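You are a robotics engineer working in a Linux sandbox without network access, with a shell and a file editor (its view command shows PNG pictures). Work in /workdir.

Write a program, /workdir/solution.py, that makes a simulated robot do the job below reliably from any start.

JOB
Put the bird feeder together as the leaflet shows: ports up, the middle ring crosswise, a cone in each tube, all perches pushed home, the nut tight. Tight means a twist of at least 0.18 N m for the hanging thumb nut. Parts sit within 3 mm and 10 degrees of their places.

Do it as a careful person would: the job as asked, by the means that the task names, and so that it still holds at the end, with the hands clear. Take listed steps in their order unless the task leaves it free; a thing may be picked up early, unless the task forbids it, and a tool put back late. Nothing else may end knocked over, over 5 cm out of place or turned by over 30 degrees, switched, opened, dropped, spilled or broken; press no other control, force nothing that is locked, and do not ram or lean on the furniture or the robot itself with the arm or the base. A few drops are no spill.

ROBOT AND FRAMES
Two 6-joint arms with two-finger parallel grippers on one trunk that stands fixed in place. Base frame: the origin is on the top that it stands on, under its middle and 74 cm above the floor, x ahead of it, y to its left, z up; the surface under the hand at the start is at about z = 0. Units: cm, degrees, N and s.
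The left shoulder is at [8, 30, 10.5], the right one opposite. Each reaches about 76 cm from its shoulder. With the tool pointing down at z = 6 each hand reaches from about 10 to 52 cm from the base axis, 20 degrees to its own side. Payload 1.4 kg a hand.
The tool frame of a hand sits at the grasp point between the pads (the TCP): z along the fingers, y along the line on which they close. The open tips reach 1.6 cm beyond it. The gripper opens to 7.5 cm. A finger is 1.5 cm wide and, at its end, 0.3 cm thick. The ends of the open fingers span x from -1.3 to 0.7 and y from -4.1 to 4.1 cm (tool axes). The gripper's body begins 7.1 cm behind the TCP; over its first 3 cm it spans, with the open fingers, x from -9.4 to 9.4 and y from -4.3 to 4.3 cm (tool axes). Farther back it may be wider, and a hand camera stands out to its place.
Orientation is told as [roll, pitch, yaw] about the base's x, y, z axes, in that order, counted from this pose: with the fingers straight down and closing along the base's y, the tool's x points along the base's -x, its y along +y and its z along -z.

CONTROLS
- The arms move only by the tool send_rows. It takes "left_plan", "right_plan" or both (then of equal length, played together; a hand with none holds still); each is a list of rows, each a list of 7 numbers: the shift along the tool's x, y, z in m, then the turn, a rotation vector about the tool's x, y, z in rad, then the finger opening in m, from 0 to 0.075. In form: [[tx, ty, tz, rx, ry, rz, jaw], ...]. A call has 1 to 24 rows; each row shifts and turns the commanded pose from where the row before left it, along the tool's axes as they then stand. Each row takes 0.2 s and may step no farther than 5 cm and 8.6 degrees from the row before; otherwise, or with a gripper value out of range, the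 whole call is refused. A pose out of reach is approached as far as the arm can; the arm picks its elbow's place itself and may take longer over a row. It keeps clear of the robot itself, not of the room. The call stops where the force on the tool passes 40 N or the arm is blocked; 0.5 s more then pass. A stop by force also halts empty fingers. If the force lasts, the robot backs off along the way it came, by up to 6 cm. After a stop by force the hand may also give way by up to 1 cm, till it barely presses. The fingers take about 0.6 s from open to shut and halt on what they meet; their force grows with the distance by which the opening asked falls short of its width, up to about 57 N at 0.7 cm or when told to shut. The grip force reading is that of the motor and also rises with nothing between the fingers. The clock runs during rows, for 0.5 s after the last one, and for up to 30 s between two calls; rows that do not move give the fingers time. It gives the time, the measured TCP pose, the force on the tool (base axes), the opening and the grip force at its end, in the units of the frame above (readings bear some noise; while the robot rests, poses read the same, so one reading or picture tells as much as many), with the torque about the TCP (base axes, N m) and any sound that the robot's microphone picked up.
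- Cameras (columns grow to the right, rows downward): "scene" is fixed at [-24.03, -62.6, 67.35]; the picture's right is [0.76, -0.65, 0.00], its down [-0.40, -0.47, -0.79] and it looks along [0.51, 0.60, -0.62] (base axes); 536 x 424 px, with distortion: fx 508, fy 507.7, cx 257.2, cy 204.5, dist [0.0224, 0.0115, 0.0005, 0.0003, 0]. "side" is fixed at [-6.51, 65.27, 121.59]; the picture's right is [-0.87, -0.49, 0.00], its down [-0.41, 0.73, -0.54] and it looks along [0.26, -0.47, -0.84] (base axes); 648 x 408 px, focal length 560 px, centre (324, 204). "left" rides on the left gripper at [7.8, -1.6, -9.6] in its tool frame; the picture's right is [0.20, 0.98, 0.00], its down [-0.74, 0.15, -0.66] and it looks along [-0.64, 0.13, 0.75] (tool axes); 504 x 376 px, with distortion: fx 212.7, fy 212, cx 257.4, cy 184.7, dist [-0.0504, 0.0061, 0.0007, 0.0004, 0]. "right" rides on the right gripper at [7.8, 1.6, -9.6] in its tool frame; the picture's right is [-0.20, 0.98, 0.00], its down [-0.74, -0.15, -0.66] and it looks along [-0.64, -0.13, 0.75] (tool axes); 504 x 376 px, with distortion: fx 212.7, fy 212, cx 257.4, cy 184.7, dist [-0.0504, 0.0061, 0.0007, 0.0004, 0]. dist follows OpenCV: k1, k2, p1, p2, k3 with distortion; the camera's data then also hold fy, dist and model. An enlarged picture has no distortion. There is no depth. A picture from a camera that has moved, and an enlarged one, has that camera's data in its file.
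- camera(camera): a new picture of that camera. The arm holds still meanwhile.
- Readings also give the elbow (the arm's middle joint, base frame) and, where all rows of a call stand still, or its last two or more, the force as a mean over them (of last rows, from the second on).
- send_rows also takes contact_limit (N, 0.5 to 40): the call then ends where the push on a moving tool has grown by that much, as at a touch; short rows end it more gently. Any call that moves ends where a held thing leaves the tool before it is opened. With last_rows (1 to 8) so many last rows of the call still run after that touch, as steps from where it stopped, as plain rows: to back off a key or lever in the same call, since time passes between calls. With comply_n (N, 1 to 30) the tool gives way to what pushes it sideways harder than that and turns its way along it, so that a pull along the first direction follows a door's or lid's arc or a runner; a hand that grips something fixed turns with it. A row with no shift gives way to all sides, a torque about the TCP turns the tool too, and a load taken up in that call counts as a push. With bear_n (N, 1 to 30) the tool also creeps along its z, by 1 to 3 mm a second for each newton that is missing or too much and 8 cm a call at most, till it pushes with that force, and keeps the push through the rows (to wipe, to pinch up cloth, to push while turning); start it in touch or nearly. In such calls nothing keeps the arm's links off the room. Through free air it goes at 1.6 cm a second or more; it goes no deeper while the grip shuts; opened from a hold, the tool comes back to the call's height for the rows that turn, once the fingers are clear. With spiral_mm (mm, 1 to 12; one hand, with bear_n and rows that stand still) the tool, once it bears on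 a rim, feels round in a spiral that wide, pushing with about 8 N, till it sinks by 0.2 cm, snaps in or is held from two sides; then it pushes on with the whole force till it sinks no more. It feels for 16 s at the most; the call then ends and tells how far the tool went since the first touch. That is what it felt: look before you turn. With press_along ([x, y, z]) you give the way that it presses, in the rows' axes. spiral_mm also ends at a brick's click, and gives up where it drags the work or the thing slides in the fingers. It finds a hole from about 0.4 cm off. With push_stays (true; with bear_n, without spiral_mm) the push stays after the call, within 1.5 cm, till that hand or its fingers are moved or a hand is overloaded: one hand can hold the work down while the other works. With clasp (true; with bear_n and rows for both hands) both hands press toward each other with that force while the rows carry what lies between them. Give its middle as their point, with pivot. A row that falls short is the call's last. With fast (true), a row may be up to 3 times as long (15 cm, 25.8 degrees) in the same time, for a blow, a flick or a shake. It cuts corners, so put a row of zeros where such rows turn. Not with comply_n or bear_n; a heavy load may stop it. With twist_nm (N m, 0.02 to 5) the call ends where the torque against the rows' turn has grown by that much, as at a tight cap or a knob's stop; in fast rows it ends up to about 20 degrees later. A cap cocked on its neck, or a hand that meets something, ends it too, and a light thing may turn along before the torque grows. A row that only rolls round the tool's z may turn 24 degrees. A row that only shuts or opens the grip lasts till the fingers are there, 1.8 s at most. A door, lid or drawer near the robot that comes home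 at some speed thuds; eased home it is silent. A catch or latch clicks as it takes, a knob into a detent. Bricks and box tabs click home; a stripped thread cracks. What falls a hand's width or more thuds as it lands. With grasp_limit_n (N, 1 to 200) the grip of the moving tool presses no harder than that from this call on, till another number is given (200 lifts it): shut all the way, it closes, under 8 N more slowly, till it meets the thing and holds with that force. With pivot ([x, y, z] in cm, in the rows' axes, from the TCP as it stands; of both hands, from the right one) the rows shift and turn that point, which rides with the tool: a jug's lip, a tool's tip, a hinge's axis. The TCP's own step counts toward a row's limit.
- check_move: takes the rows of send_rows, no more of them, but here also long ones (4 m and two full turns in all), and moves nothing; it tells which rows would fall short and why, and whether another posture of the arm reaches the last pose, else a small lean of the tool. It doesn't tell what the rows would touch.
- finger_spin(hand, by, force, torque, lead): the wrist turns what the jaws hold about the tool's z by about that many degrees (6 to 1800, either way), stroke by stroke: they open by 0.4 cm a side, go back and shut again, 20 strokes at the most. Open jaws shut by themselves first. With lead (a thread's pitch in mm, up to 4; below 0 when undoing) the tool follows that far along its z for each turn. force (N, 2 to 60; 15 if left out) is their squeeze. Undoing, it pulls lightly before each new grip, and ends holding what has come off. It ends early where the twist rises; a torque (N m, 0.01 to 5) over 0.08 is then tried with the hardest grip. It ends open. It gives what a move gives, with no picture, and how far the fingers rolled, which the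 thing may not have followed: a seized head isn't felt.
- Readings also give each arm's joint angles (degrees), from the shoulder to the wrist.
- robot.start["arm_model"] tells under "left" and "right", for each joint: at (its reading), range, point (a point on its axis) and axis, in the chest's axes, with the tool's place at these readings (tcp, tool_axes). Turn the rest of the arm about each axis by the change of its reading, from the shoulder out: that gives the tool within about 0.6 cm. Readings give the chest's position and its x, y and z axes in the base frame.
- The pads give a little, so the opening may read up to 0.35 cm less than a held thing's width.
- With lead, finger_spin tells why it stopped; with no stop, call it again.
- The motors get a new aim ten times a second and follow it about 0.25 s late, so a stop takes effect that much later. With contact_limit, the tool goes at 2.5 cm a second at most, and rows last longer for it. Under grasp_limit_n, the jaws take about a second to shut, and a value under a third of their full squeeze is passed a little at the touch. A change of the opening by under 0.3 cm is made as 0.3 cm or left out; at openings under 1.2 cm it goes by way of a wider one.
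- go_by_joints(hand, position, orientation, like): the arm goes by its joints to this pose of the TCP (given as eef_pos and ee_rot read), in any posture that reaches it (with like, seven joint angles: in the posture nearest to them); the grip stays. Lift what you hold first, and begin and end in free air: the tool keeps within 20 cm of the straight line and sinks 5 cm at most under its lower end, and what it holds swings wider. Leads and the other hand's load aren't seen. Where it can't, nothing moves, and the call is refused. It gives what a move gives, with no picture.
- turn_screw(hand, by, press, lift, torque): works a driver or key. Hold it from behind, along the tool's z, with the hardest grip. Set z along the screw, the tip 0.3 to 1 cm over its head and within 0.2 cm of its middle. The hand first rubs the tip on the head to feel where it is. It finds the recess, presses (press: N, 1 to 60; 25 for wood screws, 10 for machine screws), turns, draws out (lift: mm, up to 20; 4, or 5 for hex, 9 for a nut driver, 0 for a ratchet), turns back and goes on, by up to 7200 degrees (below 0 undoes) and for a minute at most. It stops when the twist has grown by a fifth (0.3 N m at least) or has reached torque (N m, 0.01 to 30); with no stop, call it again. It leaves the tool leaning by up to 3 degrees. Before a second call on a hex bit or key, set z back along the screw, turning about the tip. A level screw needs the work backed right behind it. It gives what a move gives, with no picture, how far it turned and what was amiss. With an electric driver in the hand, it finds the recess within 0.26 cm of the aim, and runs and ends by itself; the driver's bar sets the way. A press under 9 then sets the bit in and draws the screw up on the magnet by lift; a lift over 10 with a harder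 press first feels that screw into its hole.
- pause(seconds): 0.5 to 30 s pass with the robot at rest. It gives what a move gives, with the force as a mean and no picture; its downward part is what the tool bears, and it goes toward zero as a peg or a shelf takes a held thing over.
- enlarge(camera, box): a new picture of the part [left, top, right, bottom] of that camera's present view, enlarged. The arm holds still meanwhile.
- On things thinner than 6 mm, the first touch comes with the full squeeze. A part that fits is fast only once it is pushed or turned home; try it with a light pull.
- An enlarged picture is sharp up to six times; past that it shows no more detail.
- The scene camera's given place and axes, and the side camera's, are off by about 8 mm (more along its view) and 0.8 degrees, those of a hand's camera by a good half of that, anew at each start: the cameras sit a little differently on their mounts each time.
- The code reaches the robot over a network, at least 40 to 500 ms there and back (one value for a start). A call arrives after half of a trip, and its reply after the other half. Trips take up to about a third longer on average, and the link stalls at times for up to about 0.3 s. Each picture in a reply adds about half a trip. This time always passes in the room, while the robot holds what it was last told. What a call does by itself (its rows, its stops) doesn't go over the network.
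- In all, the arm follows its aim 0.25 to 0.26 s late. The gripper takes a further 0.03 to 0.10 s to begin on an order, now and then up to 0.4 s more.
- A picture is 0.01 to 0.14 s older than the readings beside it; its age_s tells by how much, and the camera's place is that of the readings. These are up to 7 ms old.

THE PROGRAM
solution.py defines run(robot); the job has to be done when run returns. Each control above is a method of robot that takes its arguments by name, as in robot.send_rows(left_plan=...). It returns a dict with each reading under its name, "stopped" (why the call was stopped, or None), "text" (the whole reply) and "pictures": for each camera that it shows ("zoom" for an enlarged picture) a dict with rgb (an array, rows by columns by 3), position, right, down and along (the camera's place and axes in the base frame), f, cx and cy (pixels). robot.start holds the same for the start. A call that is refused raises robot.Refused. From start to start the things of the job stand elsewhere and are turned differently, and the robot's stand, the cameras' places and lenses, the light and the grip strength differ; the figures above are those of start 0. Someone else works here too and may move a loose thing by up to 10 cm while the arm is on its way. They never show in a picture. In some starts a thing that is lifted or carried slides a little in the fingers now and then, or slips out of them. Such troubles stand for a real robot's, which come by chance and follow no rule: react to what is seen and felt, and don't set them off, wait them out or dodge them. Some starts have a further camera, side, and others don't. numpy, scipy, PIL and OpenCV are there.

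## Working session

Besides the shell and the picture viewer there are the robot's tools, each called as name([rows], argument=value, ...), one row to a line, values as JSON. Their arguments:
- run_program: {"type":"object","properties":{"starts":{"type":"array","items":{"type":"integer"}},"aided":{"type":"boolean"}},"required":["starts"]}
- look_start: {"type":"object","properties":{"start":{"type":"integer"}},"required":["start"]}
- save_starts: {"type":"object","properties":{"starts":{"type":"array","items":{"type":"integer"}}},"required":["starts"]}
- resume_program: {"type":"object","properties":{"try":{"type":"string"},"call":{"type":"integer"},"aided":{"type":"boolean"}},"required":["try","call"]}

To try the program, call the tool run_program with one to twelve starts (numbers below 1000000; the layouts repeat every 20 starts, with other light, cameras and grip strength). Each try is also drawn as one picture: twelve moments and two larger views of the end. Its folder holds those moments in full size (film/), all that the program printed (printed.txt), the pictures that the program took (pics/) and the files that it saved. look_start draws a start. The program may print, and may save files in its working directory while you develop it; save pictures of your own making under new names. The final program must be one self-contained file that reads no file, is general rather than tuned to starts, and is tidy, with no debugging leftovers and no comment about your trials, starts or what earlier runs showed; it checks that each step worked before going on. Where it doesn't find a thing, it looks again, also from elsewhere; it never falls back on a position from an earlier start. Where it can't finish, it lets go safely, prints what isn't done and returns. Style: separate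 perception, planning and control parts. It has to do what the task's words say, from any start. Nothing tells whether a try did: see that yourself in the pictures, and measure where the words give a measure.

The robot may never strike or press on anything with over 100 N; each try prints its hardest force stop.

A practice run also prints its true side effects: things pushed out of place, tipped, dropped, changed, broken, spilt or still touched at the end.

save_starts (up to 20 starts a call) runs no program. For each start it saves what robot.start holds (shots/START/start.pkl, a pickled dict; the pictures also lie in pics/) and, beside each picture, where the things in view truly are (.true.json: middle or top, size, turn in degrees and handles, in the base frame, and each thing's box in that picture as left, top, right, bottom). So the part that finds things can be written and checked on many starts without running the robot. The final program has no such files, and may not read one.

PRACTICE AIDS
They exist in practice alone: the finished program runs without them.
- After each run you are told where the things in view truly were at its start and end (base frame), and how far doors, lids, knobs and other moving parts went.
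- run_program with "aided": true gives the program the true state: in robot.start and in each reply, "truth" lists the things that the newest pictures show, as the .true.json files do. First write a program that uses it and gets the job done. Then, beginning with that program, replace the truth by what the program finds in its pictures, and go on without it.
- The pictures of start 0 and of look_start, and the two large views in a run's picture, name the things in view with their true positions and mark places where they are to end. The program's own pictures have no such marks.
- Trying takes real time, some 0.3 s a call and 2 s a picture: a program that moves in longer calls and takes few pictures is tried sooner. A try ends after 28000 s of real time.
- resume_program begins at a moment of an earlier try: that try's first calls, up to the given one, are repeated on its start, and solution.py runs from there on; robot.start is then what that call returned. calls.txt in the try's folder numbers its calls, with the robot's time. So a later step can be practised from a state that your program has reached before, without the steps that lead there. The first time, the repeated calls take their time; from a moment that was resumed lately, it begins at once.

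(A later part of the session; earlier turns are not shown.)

View /workdir/dev/m.png

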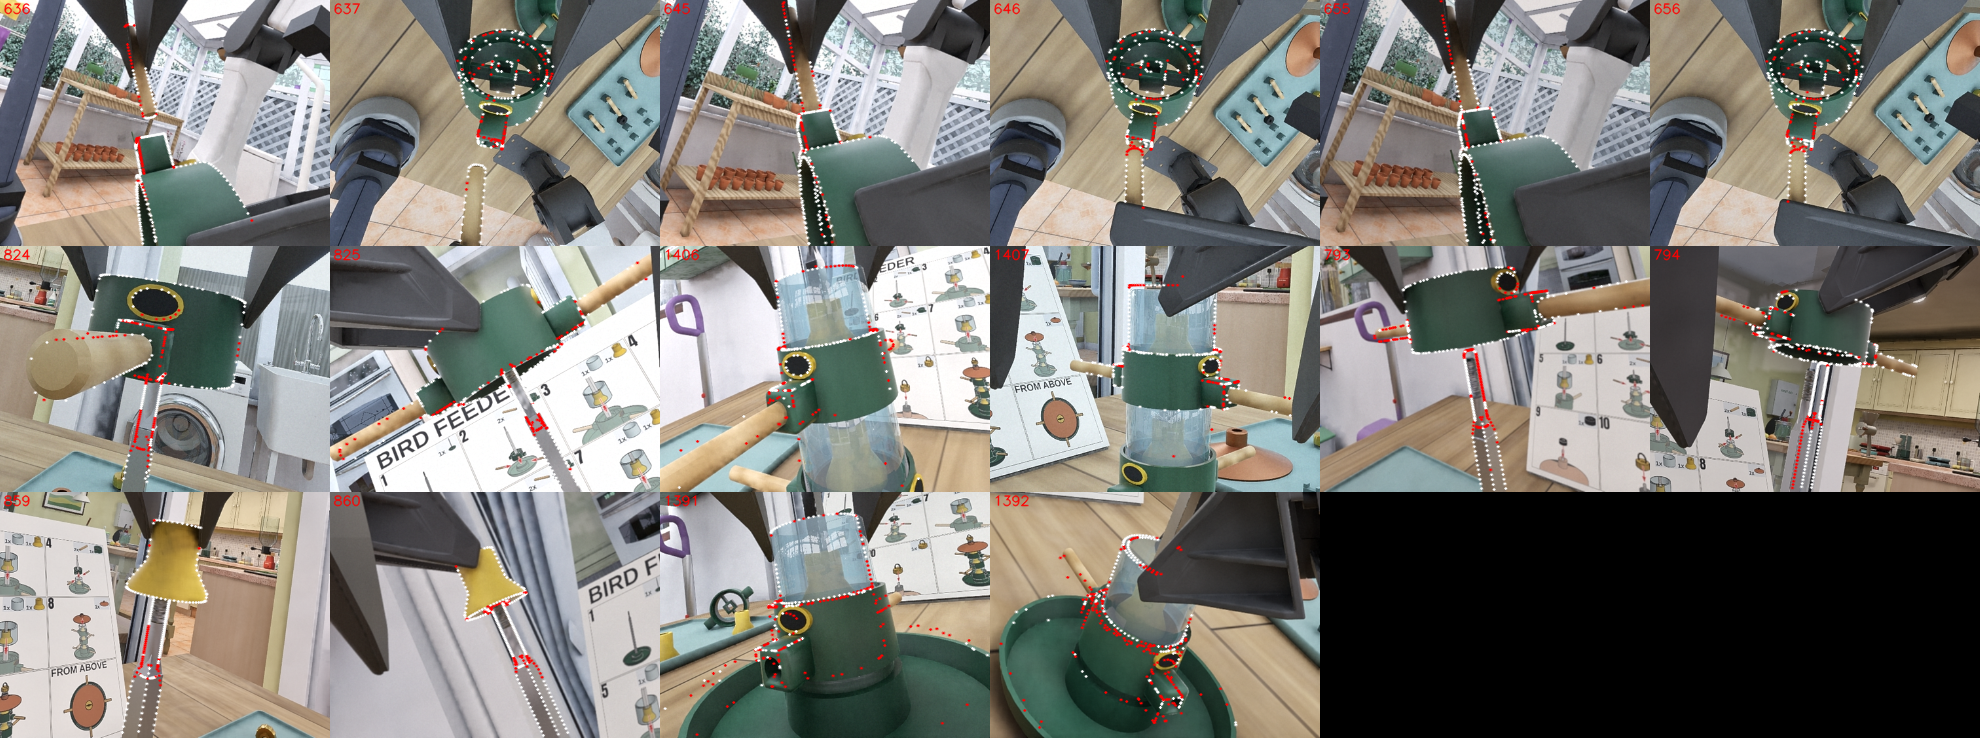

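```bash
cd /workdir; wc src/*; ls dev runs | head -150
```

```text
    17     62    483 src/00_head.py
   165    750   6256 src/10_geometry.py
    93    541   4695 src/15_shapes.py
   223   1392  11166 src/17_parts.py
   214   1359  11141 src/20_camera.py
   147    920   7565 src/30_fit.py
   307   2093  16621 src/40_find.py
   162   1002   8240 src/50_space.py
   290   1803  13846 src/55_plan.py
   250   1244  10746 src/60_arm.py
   299   1574  14860 src/70_work.py
   390   2232  19983 src/80_job.py
  2557  14972 125602 total
dev:
at.py
build.sh
cal0.py
devlog.py
e1.py
e10.py
e11.py
e12.py
e13.py
e14.py
e15.py
e2.py
e3.py
e4.py
e5.py
e6.py
e7.py
e8.py
e9.py
ed.py
fitk.py
fits.py
kin.py
lib0.py
m.png
m2.png
m_base.py
m_finger.py
m_rest.py
m_ring.py
main.py
measure.py
montage.py
moved.py
mv.py
o1.txt
o2.txt
offline.py
old.py
pd.py
pd2.py
pics.py
reach.py
res.sh
scene_a.png
scene_b.png
sfm.py
show_truth.py
slips.py
src_c5
src_v1
state.py
t1.py
t10.py
t11.py
t12.py
t13.py
t14.py
t15.py
t16.py
t17.py
t18.py
t19.py
t2.py
t20.py
t21.py
t22.py
t23.py
t24.py
t25.py
t26.py
t27.py
t28.py
t29.py
t3.py
t30.py
t31.py
t32.py
t33.py
t34.py
t35.py
t36.py
t37.py
t38.py
t4.py
t40.py
t41.py
t42.py
t43.py
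t5.py
t6.py
t7.py
t8.py
t9.py

runs:
002_start9
003_start0
004_start0
004_start7
005_start0
006_start0
007_start0
008_start0
009_start0
010_start0
011_start0
012_start1
012_start10
012_start12
012_start13
012_start18
012_start4
013_start0
014_start0
015_start0
016_start0
017_start0
018_start0
018_start2
018_start3
018_start5
019_start0
019_start2
019_start3
019_start5
020_start3
021_start5
022_start21
022_start22
022_start25
022_start28
022_start33
022_start37
023_start37
024_start37
025_start40
025_start41
025_start44
025_start46
025_start47
025_start48
025_start49
025_start50
025_start51
025_start53
025_start54
025_start55
```

```bash
cd /workdir; cat src/00_head.py src/10_geometry.py src/15_shapes.py src/17_parts.py
```

```text
"""Assembles the bird feeder with two arms. Lengths are in cm, poses are 4 x 4 matrices."""
import copy
import itertools
from contextlib import contextmanager, suppress
from dataclasses import dataclass, field, replace
from functools import cached_property

import cv2
import numpy as np
from scipy.spatial import ConvexHull, cKDTree
from scipy.spatial.distance import cdist
from scipy.spatial.transform import Rotation


class Trouble(Exception):
    """A step didn't work out."""


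# ======================================================================================
# Geometry and kinematics
# ======================================================================================

X, Y, Z = np.eye(3)
FINGERS_DOWN = np.diag([-1.0, 1.0, -1.0, 1.0])
JOINTS = [0, 1, 3, 4, 5, 6]         # the six real joints among the seven readings
UPRIGHT_ARM = np.radians([0, 0, 90, 90, 90, 0])
HAND_WEIGHT_AT = (-4, 0, -14)
SAG_PER_CM = np.array([0, 0.01, 0.017, 0.03, 0.075, 0])
norm = np.linalg.norm


def unit(v):
    return v / np.maximum(norm(v, axis=-1, keepdims=True), 1e-12)


def rotation(vector):
    return cv2.Rodrigues(np.asarray(vector, float))[0]


def rotation_vector(matrix):
    return Rotation.from_matrix(matrix).as_rotvec()


def make_pose(matrix=np.eye(3), position=(0, 0, 0)):
    pose = np.eye(4)
    pose[:3, :3], pose[:3, 3] = matrix, position
    return pose


def shift(vector):
    return make_pose(position=vector)


def turn(axis, degrees):
    return make_pose(rotation(np.radians(degrees) * axis))


def inverse(pose):
    return make_pose(pose[:3, :3].T, -pose[:3, :3].T @ pose[:3, 3])


def transform(pose, points):
    return np.asarray(points) @ pose[:3, :3].T + pose[:3, 3]


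def nudged(pose, step):
    """The pose shifted by step[:3] and turned about its own origin by step[3:] (outer axes)."""
    return make_pose(rotation(step[3:]) @ pose[:3, :3], pose[:3, 3] + step[:3])


def difference(goal, pose):
    """The step that nudges pose to goal."""
    return np.r_[goal[:3, 3] - pose[:3, 3], rotation_vector(goal[:3, :3] @ pose[:3, :3].T)]


def orthonormal(columns):
    u, _, v = np.linalg.svd(np.transpose(columns))
    return u @ v


def heading(vector):
    return np.degrees(np.arctan2(vector[1], vector[0]))


def direction(degrees):
    return turn(Z, degrees)[:3, 0]


def wrapped(degrees, period=360):
    return (degrees + period / 2) % period - period / 2


def angle_between(a, b):
    return np.degrees(np.arccos(np.clip(unit(a) @ unit(b), -1, 1)))


def hand_pose(position, azimuth, tilt):
    """A tool that closes level and leans from straight down toward the azimuth."""
    return shift(position) @ turn(Z, azimuth) @ turn(Y, -tilt) @ FINGERS_DOWN


class Chain:
    """Kinematics of one arm, kept for its upper arm upright and its fingers straight down."""

    def __init__(self, model, chest):
        self.zero = np.radians(model["at"])[JOINTS]
        self.low, self.high = np.radians(model["range"])[JOINTS].T
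        self.points = np.array(model["point"])[JOINTS] + chest
        self.axes = unit(np.array(model["axis"])[JOINTS])
        self.tool = make_pose(orthonormal(model["tool_axes"]), np.array(model["tcp"]) + chest)
        self.tool, self.points, self.axes = self.links(UPRIGHT_ARM)
        self.zero = UPRIGHT_ARM

    def move(self, change):
        """Stands the whole arm elsewhere."""
        self.points, self.tool = transform(change, self.points), change @ self.tool
        self.axes = self.axes @ change[:3, :3].T

    def links(self, q):
        """The tool's pose, a point on each joint's axis, and those axes."""
        matrix, origin = np.eye(3), np.zeros(3)
        points, axes = np.empty((2, 6, 3))
        for i, angle in enumerate(q - self.zero):
            points[i], axes[i] = matrix @ self.points[i] + origin, matrix @ self.axes[i]
            matrix = matrix @ rotation(self.axes[i] * angle)
            origin = points[i] - matrix @ self.points[i]
        return make_pose(matrix, origin) @ self.tool, points, axes

    def forward(self, q):
        return self.links(q)[0]

    def jacobian(self, q, rider=np.eye(4)):
        """The pose of a frame that rides on the tool, and how each joint nudges it."""
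        pose, points, axes = self.links(q)
        pose = pose @ rider
        return pose, np.vstack([np.cross(axes, pose[:3, 3] - points).T, axes.T])

    def sag(self, q):
        """How far the hand's weight bends each joint beyond its motor."""
        levers = -self.jacobian(q, shift(HAND_WEIGHT_AT))[1][2]
        return np.radians(SAG_PER_CM * levers)

    def solve(self, goal, seed):
        """Joint angles near the seed that give the pose, limits aside; None if there are none."""
        q, scale = np.array(seed, float), np.array([0.05, 0.05, 0.05, 1, 1, 1])
        for _ in range(25):
            pose, jacobian = self.jacobian(q)
            error, jacobian = difference(goal, pose) * scale, jacobian * scale[:, None]
            if norm(error) < 2e-5:
                return q
            step = np.linalg.solve(jacobian.T @ jacobian + 1e-4 * np.eye(6), jacobian.T @ error)
            q += step * min(1, 0.6 / np.abs(step).max())
        return None

    def margin(self, q):
        """Degrees left to the nearest joint limit."""
        return np.degrees(min((q - self.low).min(), (self.high - q).min()))

    def ease(self, q):
        """The same, where a tightly folded elbow counts as a limit too."""
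        return min(self.margin(q), np.degrees(q[2]) - 22)

    def reach(self, goal, margin=2):
        """Elbow-up joint angles for the pose, or None if it is out of reach."""
        foot, shoulder, elbow, wrist, cross, _ = self.points
        drop = wrist[2] - cross[2]
        centre = transform(goal @ inverse(self.tool), wrist - drop * Z) - foot
        swing = turn(Z, heading(centre))[:3, :3]
        bend = swing.T @ goal[:3, :3] @ self.tool[:3, :3].T
        pitch = np.arctan2(bend[0, 2], bend[2, 2])
        roll, spin = np.arcsin(np.clip(-bend[1, 2], -1, 1)), np.arctan2(bend[1, 0], bend[1, 1])
        span = centre @ swing + drop * rotation(pitch * Y)[:, 2] + foot - shoulder
        span, upper, fore = (complex(v[2], v[0]) for v in (span, elbow - shoulder, wrist - elbow))
        cosine = (abs(span) ** 2 + abs(upper) ** 2 - abs(fore) ** 2) / (2 * abs(span * upper))
        if abs(cosine) > 0.99:
            return None
        lean = np.angle(span / upper) - np.arccos(cosine)
        slope = np.angle((span - upper * np.exp(1j * lean)) / fore)
        angles = [np.radians(heading(centre)), lean, slope - lean, pitch - slope, roll, spin]
        q = self.zero + np.sum(self.axes * [Z, Y, Y, Y, X, Z], 1) * angles
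        return self.solve(goal, q) if self.margin(q) >= margin else None


# ======================================================================================
# Shapes
# ======================================================================================

def loft(loops):
    """Triangles that join loops of points: anticlockwise ones, from the bottom up, face outward."""
    lower, upper = np.array(loops[:-1], float), np.array(loops[1:], float)
    a, b, c, d = lower, np.roll(lower, -1, 1), np.roll(upper, -1, 1), upper
    return np.concatenate([np.stack([a, b, c], 2), np.stack([a, c, d], 2)]).reshape(-1, 3, 3)


def lathe(profile, sides=32):
    """A line of (radius, height), with the material on its left, swept round the z axis."""
    circle = np.exp(2j * np.pi * np.arange(sides) / sides) * (1 + 2 / sides ** 2)
    return loft([[(r * point.real, r * point.imag, z) for point in circle] for r, z in profile])


def blocks(levels):
    """Joins rectangles, each given as (least x, most x, least y, most y, height)."""
    return loft([[(x0, y0, z), (x1, y0, z), (x1, y1, z), (x0, y1, z)]
                 for x0, x1, y0, y1, z in levels])


def square_bar(profile):
    return blocks([(-half, half, -half, half, z) for half, z in profile])


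class Shape:
    """A surface of triangles, with marks: the points at which edges are sought, in that order."""

    def __init__(self, *pieces, spacing=0.25):
        faces = np.concatenate(pieces)
        normals = np.cross(faces[:, 1] - faces[:, 0], faces[:, 2] - faces[:, 0])
        areas = norm(normals, axis=1) / 2
        self.faces, self.normals = faces[areas > 1e-9], unit(normals[areas > 1e-9])
        self.areas = areas[areas > 1e-9]
        sides = {}
        for face, normal in zip(self.faces.round(6).tolist(), self.normals):
            for a, b in itertools.combinations(map(tuple, face), 2):
                sides.setdefault((b, a) if (b, a) in sides else (a, b), []).append(normal)
        marks = []
        for ends, beside in sides.items():
            a, b = np.array(ends)
            first, second = beside[0], beside[-1] if len(beside) > 1 else np.zeros(3)
            if first @ second < 0.9999:
                count = int(norm(b - a) / spacing) + 1
                marks += [(a + (b - a) * (k + 0.5) / count, unit(b - a), first, second)
                          for k in range(count)]
        marks = np.random.default_rng(0).permutation(marks)
        self.marks, self.tangents, self.beside = marks[:, 0], marks[:, 1], marks[:, 2:]

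    def joined(self, other, pose=np.eye(4)):
        """This shape together with another that stands in that pose."""
        whole, turned = copy.copy(self), make_pose(pose[:3, :3])
        for name, change in (("faces", pose), ("marks", pose), ("normals", turned), ("tangents", turned),
                             ("beside", turned)):
            setattr(whole, name, np.r_[getattr(self, name), transform(change, getattr(other, name))])
        whole.areas = np.r_[self.areas, other.areas]
        return whole.only(np.random.default_rng(0).permutation(len(whole.marks)))

    def only(self, chosen):
        """The same shape, with edges to be sought at the chosen marks alone."""
        some = copy.copy(self)
        some.marks, some.tangents, some.beside = self.marks[chosen], self.tangents[chosen], self.beside[chosen]
        return some

    def focused(self, height, spread):
        """The same shape, with edges to be sought mostly near that height."""
        luck = spread * np.random.default_rng(0).gumbel(size=len(self.marks))
        return self.only(np.argsort(np.abs(self.marks[:, 2] - height) - luck))

    def outline(self, eye):
        """Indices of the marks that are creases or contours when seen from there."""
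        first, second = np.einsum("nkd,nd->kn", self.beside, eye - self.marks) > 0
        creased = np.sum(self.beside[:, 0] * self.beside[:, 1], 1) < 0.6
        return np.flatnonzero((first != second) | (creased & first))

    def hides(self, points, eye):
        """Which of the points it hides from the eye."""
        corners = self.faces - eye
        corners = corners[np.sum(corners[:, 0] * self.normals, 1) < -1e-4]
        rays = points - eye
        rays = (rays - 0.06 * unit(rays)).T.astype(np.float32)
        shares = np.linalg.inv(corners).transpose(2, 0, 1).astype(np.float32) @ rays
        return np.any((shares.min(0) >= 0) & (shares.sum(0) > 1), axis=0)

    def sample(self, count):
        """Points spread over the surface."""
        chance = np.random.default_rng(0)
        chosen = np.searchsorted(np.cumsum(self.areas), (np.arange(count) + 0.5) / count * self.areas.sum())
        return np.einsum("nk,nkd->nd", chance.dirichlet(np.ones(3), count), self.faces[chosen])


# ======================================================================================
# The parts of the kit and the hand
# ======================================================================================

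SOCKET_HEIGHT, SOCKET_MOUTH, SOCKET_DEPTH = 0.93, 4.3, 1.45
PERCH_LENGTH = 6.4
ROD_TOP, ROD_SHOULDER, BOSS_TOP, DISH_RADIUS = 24.7, 20.93, 2.0, 7.08
NUT_START, NUT_SEAT = 23.85, 23.2      # where the thread takes the nut, and where it ends up
RECESS = 0.6                            # how deep a tube sits in a ring
TRAY_FLOOR, TRAY_RIM = 0.4, 1.0
OPEN = 7.5


@dataclass(eq=False)
class Kind:
    """A sort of part. Its frame has z along its axis and the origin in the middle of its foot."""
    name: str
    shape: Shape
    colour: tuple                       # least and most (hue, saturation, value)
    proof: float                        # the share of its edges that has to show for it to be there
    width: float = 0.0                  # where the fingers take it
    grip: float = 0.0                   # height of the finger tips over its foot
    bite: float = 0.0                   # how far they reach past its axis
    squeeze: float = 25                 # N
    tilts: tuple = (57.5,)              # of the hand that brings it down the rod
    bore: float = 0.0                   # height over its foot at which its hole begins
    period: int = 1                     # turned by so many degrees about its axis, it looks the same
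    rests: tuple = (np.eye(4),)         # the ways in which it may lie on a level, the usual one first

    @property
    def height(self):
        return self.shape.faces[..., 2].max()

    @property
    def radius(self):
        return self.shape.faces[..., 1].max()

    @property
    def middle(self):
        return self.height / 2 * Z

    @property
    def span(self):
        return max(self.radius, self.height / 2)

    @cached_property
    def points(self):
        return np.r_[self.shape.sample(int(2 * self.shape.areas.sum())), self.shape.marks[::12]]

    def joined(self, other, pose, **changes):
        """What it becomes with another part fitted in that pose."""
        return replace(self, shape=self.shape.joined(other.shape, pose), **changes)


def ring_shape():
    ring = Shape(lathe([(2.64, 0), (2.85, 0), (2.85, 3), (2.64, 3), (2.64, 2.4), (2.2, 2.4),
                        (2.2, 0.6), (2.64, 0.6), (2.64, 0)]),
                 square_bar([(0.44, 0.6), (0.79, 0.6), (0.79, 2.4), (0.44, 2.4), (0.44, 0.6)]))
    side = Shape(square_bar([(0.67, 2.7), (0.67, 4.27), (0, 4.27)]) - SOCKET_HEIGHT * X, spacing=0.06)
    side = side.joined(Shape(lathe([(0.42, 4.28), (0, 4.28)], 20) - SOCKET_HEIGHT * X,
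                             lathe([(1, 2.92), (0, 2.92)], 20) * [0.47, 0.77, 1] - 2.27 * X))
    return ring.joined(side, turn(Y, 90)).joined(side, turn(Z, 180) @ turn(Y, 90))


def socket_pose(side, depth):
    """A perch that is so deep in a ring's socket (side 0 or 180), in the ring's frame."""
    return turn(Z, side) @ shift((SOCKET_MOUTH - depth, 0, SOCKET_HEIGHT)) @ turn(Y, 90)


def on_side(length, height, lean=90):
    """The pose of a part that lies on its side with its middle so high over the origin."""
    return shift(height * Z) @ turn(Y, lean) @ shift(-length / 2 * Z)


GREEN = (115, 0.26, 0.05), (179, 1, 0.62)
BASE = Kind("base", Shape(
    lathe([(0, 0), (6.5, 0), (DISH_RADIUS, 1.6), (6.77, 1.6), (6.27, 0.4), (2.84, 0.4),
           (2.84, BOSS_TOP), (2.5, BOSS_TOP), (2.5, 2.47), (0, 2.47)], 40),
    square_bar([(0.38, 2.47), (0.38, ROD_SHOULDER), (0.2, 21.72)]), spacing=0.2).joined(Shape(
        lathe([(0.29, 21.3), (0.29, 24.56), (0.18, ROD_TOP), (0, ROD_TOP)], 16), spacing=0.07)),
    GREEN, 0.3, period=90)
PERCH = Kind("perch", Shape(lathe([(0, 0), (0.29, 0), (0.4, 0.11), (0.4, PERCH_LENGTH - 0.11),
                                   (0.29, PERCH_LENGTH), (0, PERCH_LENGTH)], 16)),
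             ((15, 0.12, 0.5), (55, 0.65, 1)), 0.5, width=0.8, squeeze=200,
             rests=(on_side(PERCH_LENGTH, 1.6), on_side(PERCH_LENGTH, 0.4)))
PERCH_END = Shape(lathe([(0.4, PERCH_LENGTH - 0.4), (0.4, PERCH_LENGTH - 0.11), (0.29, PERCH_LENGTH),
                         (0, PERCH_LENGTH)], 16), spacing=0.04)
RING = Kind("ring", ring_shape(), ((80, 0.2, 0.05), GREEN[1]), 0.33, width=5.7, grip=1.95, bore=RECESS, period=180)
HALF_RING = RING.joined(PERCH, socket_pose(180, SOCKET_DEPTH), period=360)
FULL_RING = HALF_RING.joined(PERCH, socket_pose(0, SOCKET_DEPTH), period=180)
RINGS = (RING, HALF_RING, FULL_RING)    # with no perch, with one, with both
CONE = Kind("cone", Shape(lathe([(0.61, 0), (1.5, 0), (1.5, 0.22), (0.94, 1.1), (0.94, 2.6),
                                 (0.61, 2.6), (0.61, 0)])),
            ((42, 0.5, 0.45), (66, 1, 1)), 0.45, width=1.9, grip=1.85, squeeze=20,
            rests=(np.eye(4), on_side(2.6, 1.22, 103)))
TUBE = Kind("tube", Shape(lathe([(2.22, 0), (2.49, 0), (2.49, 3.8), (2.22, 3.8), (2.22, 0)])),
            ((0, 0, 0), (360, 1, 1)), 0.25, width=5.0, grip=2.5, squeeze=15, tilts=(60,),
            rests=(np.eye(4), on_side(3.8, 2.5)))
ROOF = Kind("roof", Shape(lathe([(0.6, RECESS), (2.64, RECESS), (2.64, 0), (6.26, 0), (6.26, 0.2), (1.2, 2),
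                                 (1.2, 3.6), (0.6, 3.6), (0.6, RECESS)], 40), spacing=0.3),
            ((3, 0.38, 0.2), (27, 1, 1)), 0.45, width=2.4, grip=2.3, squeeze=30, tilts=(40, 47, 54), bore=RECESS)
WASHER = Kind("washer", Shape(lathe([(0.35, 0), (1.08, 0), (1.1, 0.02), (1.1, 0.78), (1.08, 0.8), (0.35, 0.8),
                                     (0.35, 0)], 24), spacing=0.1),
              ((0, 0, 0), (360, 0.4, 0.33)), 0.45, width=2.15, grip=0.15, squeeze=12, tilts=(38, 45))
NUT = Kind("nut", Shape(lathe([(0.33, 0), (0.72, 0), (0.72, 0.4), (1.3, 0.4), (1.3, 1.6),
                               (0.33, 1.6), (0.33, 0)]), spacing=0.15),
           ((33, 0.45, 0.15), (85, 1, 1)), 0.35, width=2.7, grip=0.35, bite=0.45, tilts=(45, 60, 70, 80),
           rests=(np.eye(4), on_side(1.6, 1.31)))
LOOP = Shape(loft([[((0.88 + 0.13 * np.cos(b)) * np.cos(a), 0.13 * np.sin(b), 2.17 + (1.08 + 0.13 * np.cos(b)) * np.sin(a))
                    for b in np.radians(range(0, 360, 36))] for a in np.radians(range(-20, 201, 20))]))

# All loose parts, the plainest to see first.
KIT = [ROOF] + 3 * [RING] + 3 * [CONE] + 6 * [PERCH] + [NUT, WASHER] + 3 * [TUBE]

# The leaflet: what goes on the rod, the height of its foot there, and how it is turned.
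LEAFLET = [step for tier in range(3) for step in ((FULL_RING, 2.0 + 5.6 * tier, 90 * tier),
                                                  (CONE, 4.4 + 5.6 * tier, 0),
                                                  (TUBE, 4.4 + 5.6 * tier, 0))]
LEAFLET += [(ROOF, 18.8, 0), (WASHER, 22.4, 0), (NUT, NUT_START, 0)]


@dataclass(eq=False)
class Part:
    kind: Kind
    pose: np.ndarray                    # in the room, or in the hand that carries it
    carrier: object = None
    origin: np.ndarray = None           # where it was last picked up

    @property
    def place(self):
        return self.pose if self.carrier is None else self.carrier.place @ self.pose

    @place.setter
    def place(self, place):
        self.pose = place if self.carrier is None else inverse(self.carrier.place) @ place

    @property
    def middle(self):
        return transform(self.place, self.kind.middle)

    @property
    def points(self):
        return transform(self.place, self.kind.points)

    @property
    def rest(self):
        """The way in which it lay when it was picked up."""
        return min(self.kind.rests, key=lambda rest: abs(rest[2, 2] - self.origin[2, 2]))

    def surroundings(self, margin):
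        """Points that lie about so far round its body."""
        points = self.kind.points - self.kind.middle
        points = points[norm(points[:, :2], axis=1) < self.kind.radius + 2]
        return transform(self.place, self.kind.middle + points + margin * unit(points))


class Scene:
    """What is known of the room."""

    def __init__(self, arms, base):
        self.arms, self.base = arms, base
        self.parts = [base]
        self.trays = []                 # the corners of each, anticlockwise
        self.fixtures = np.zeros((0, 3))    # points on whatever else stands about

    def held_by(self, arm):
        return next((part for part in self.parts if part.carrier is arm), None)

    def inside_trays(self, points):
        """How far each point is inside a tray's outline."""
        depth = np.full(len(points), -99.0)
        for corners in self.trays:
            inward = unit(np.roll(corners, -1, 0) - corners)[:, ::-1] * [-1, 1]
            depth = np.maximum(depth, (points[:, :2] @ inward.T - np.sum(corners * inward, 1)).min(1))
        return depth

    def level(self, points):
        return TRAY_FLOOR * (self.inside_trays(points) > 0)

    def rested(self, kind, pose):
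        """The nearest pose in which such a part lies still."""
        middle = transform(pose, kind.middle)
        spot, options = middle * (1, 1, 0) + self.level(middle[None]) * Z, []
        for rest in kind.rests:
            along = 0 if abs(rest[2, 2]) > 0.99 else 2
            options.append(shift(spot) @ turn(Z, heading(pose[:3, along]) - heading(rest[:3, along])) @ rest)
        return min(options, key=lambda option: norm(option[:3, 2:] - pose[:3, 2:]))

    def tray_points(self):
        """Points on the trays' rims and on the forks in which the perches lie."""
        rims = [np.linspace((*a, TRAY_RIM - 0.1), (*b, TRAY_RIM - 0.1), 60)
                for corners in self.trays for a, b in zip(corners, np.roll(corners, 1, 0))]
        forks = list(itertools.product((-2.6, -2.2, 2.2, 2.6), (-0.65, 0.65), (-0.9, -0.1)))
        return np.concatenate([np.zeros((0, 3))] + rims + [
            transform(shift(part.middle) @ turn(Z, heading(part.place[:3, 2])), forks)
            for part in self.parts if part.kind is PERCH and part.middle[2] > 1.5])

    def vacant(self, point, room):
        """Whether the point is that far from all known parts."""
        for part in self.parts:
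            x, y, z = transform(inverse(part.place), point) - part.kind.middle
            outside = max(np.hypot(x, y) - part.kind.radius, abs(z) - part.kind.height / 2)
            if min(outside, norm(part.points - point, axis=1).min() - 0.5) < room:
                return False
        return True


FINGER = blocks([(-9.5, 0.6, 0.53, 2.39, -6.15), (-9.5, 0.6, 0.45, 2.39, -5.0),
                 (-5.25, 0.6, 0.33, 1.66, -3.15), (-3.15, 0.58, 0.18, 0.8, -1.0),
                 (-0.68, 0.56, 0.0, 0.34, 1.58)])
FINGERS = {1: Shape(FINGER, spacing=0.15), -1: Shape(FINGER[:, ::-1] * [1, -1, 1], spacing=0.15)}
FINGER_TIPS = 1.3 * Z
PALM_EDGE = np.array([-9.4, 0, -6.2])
PALM = Shape(blocks([(-4.4, -4.4, 0, 0, -20), (-7.3, -1.5, -2.9, 2.9, -20), (-9.4, 0.7, -4.3, 4.3, -9),
                     (-9.4, 0.7, -4.3, 4.3, -6.2), (-4.4, -4.4, 0, 0, -6.2)]))


def hand_shapes(tool, opening):
    """The (shape, pose) that make up a hand."""
    return [(finger, tool @ shift(side * opening / 2 * Y)) for side, finger in FINGERS.items()] + [
        (PALM, tool)]
```

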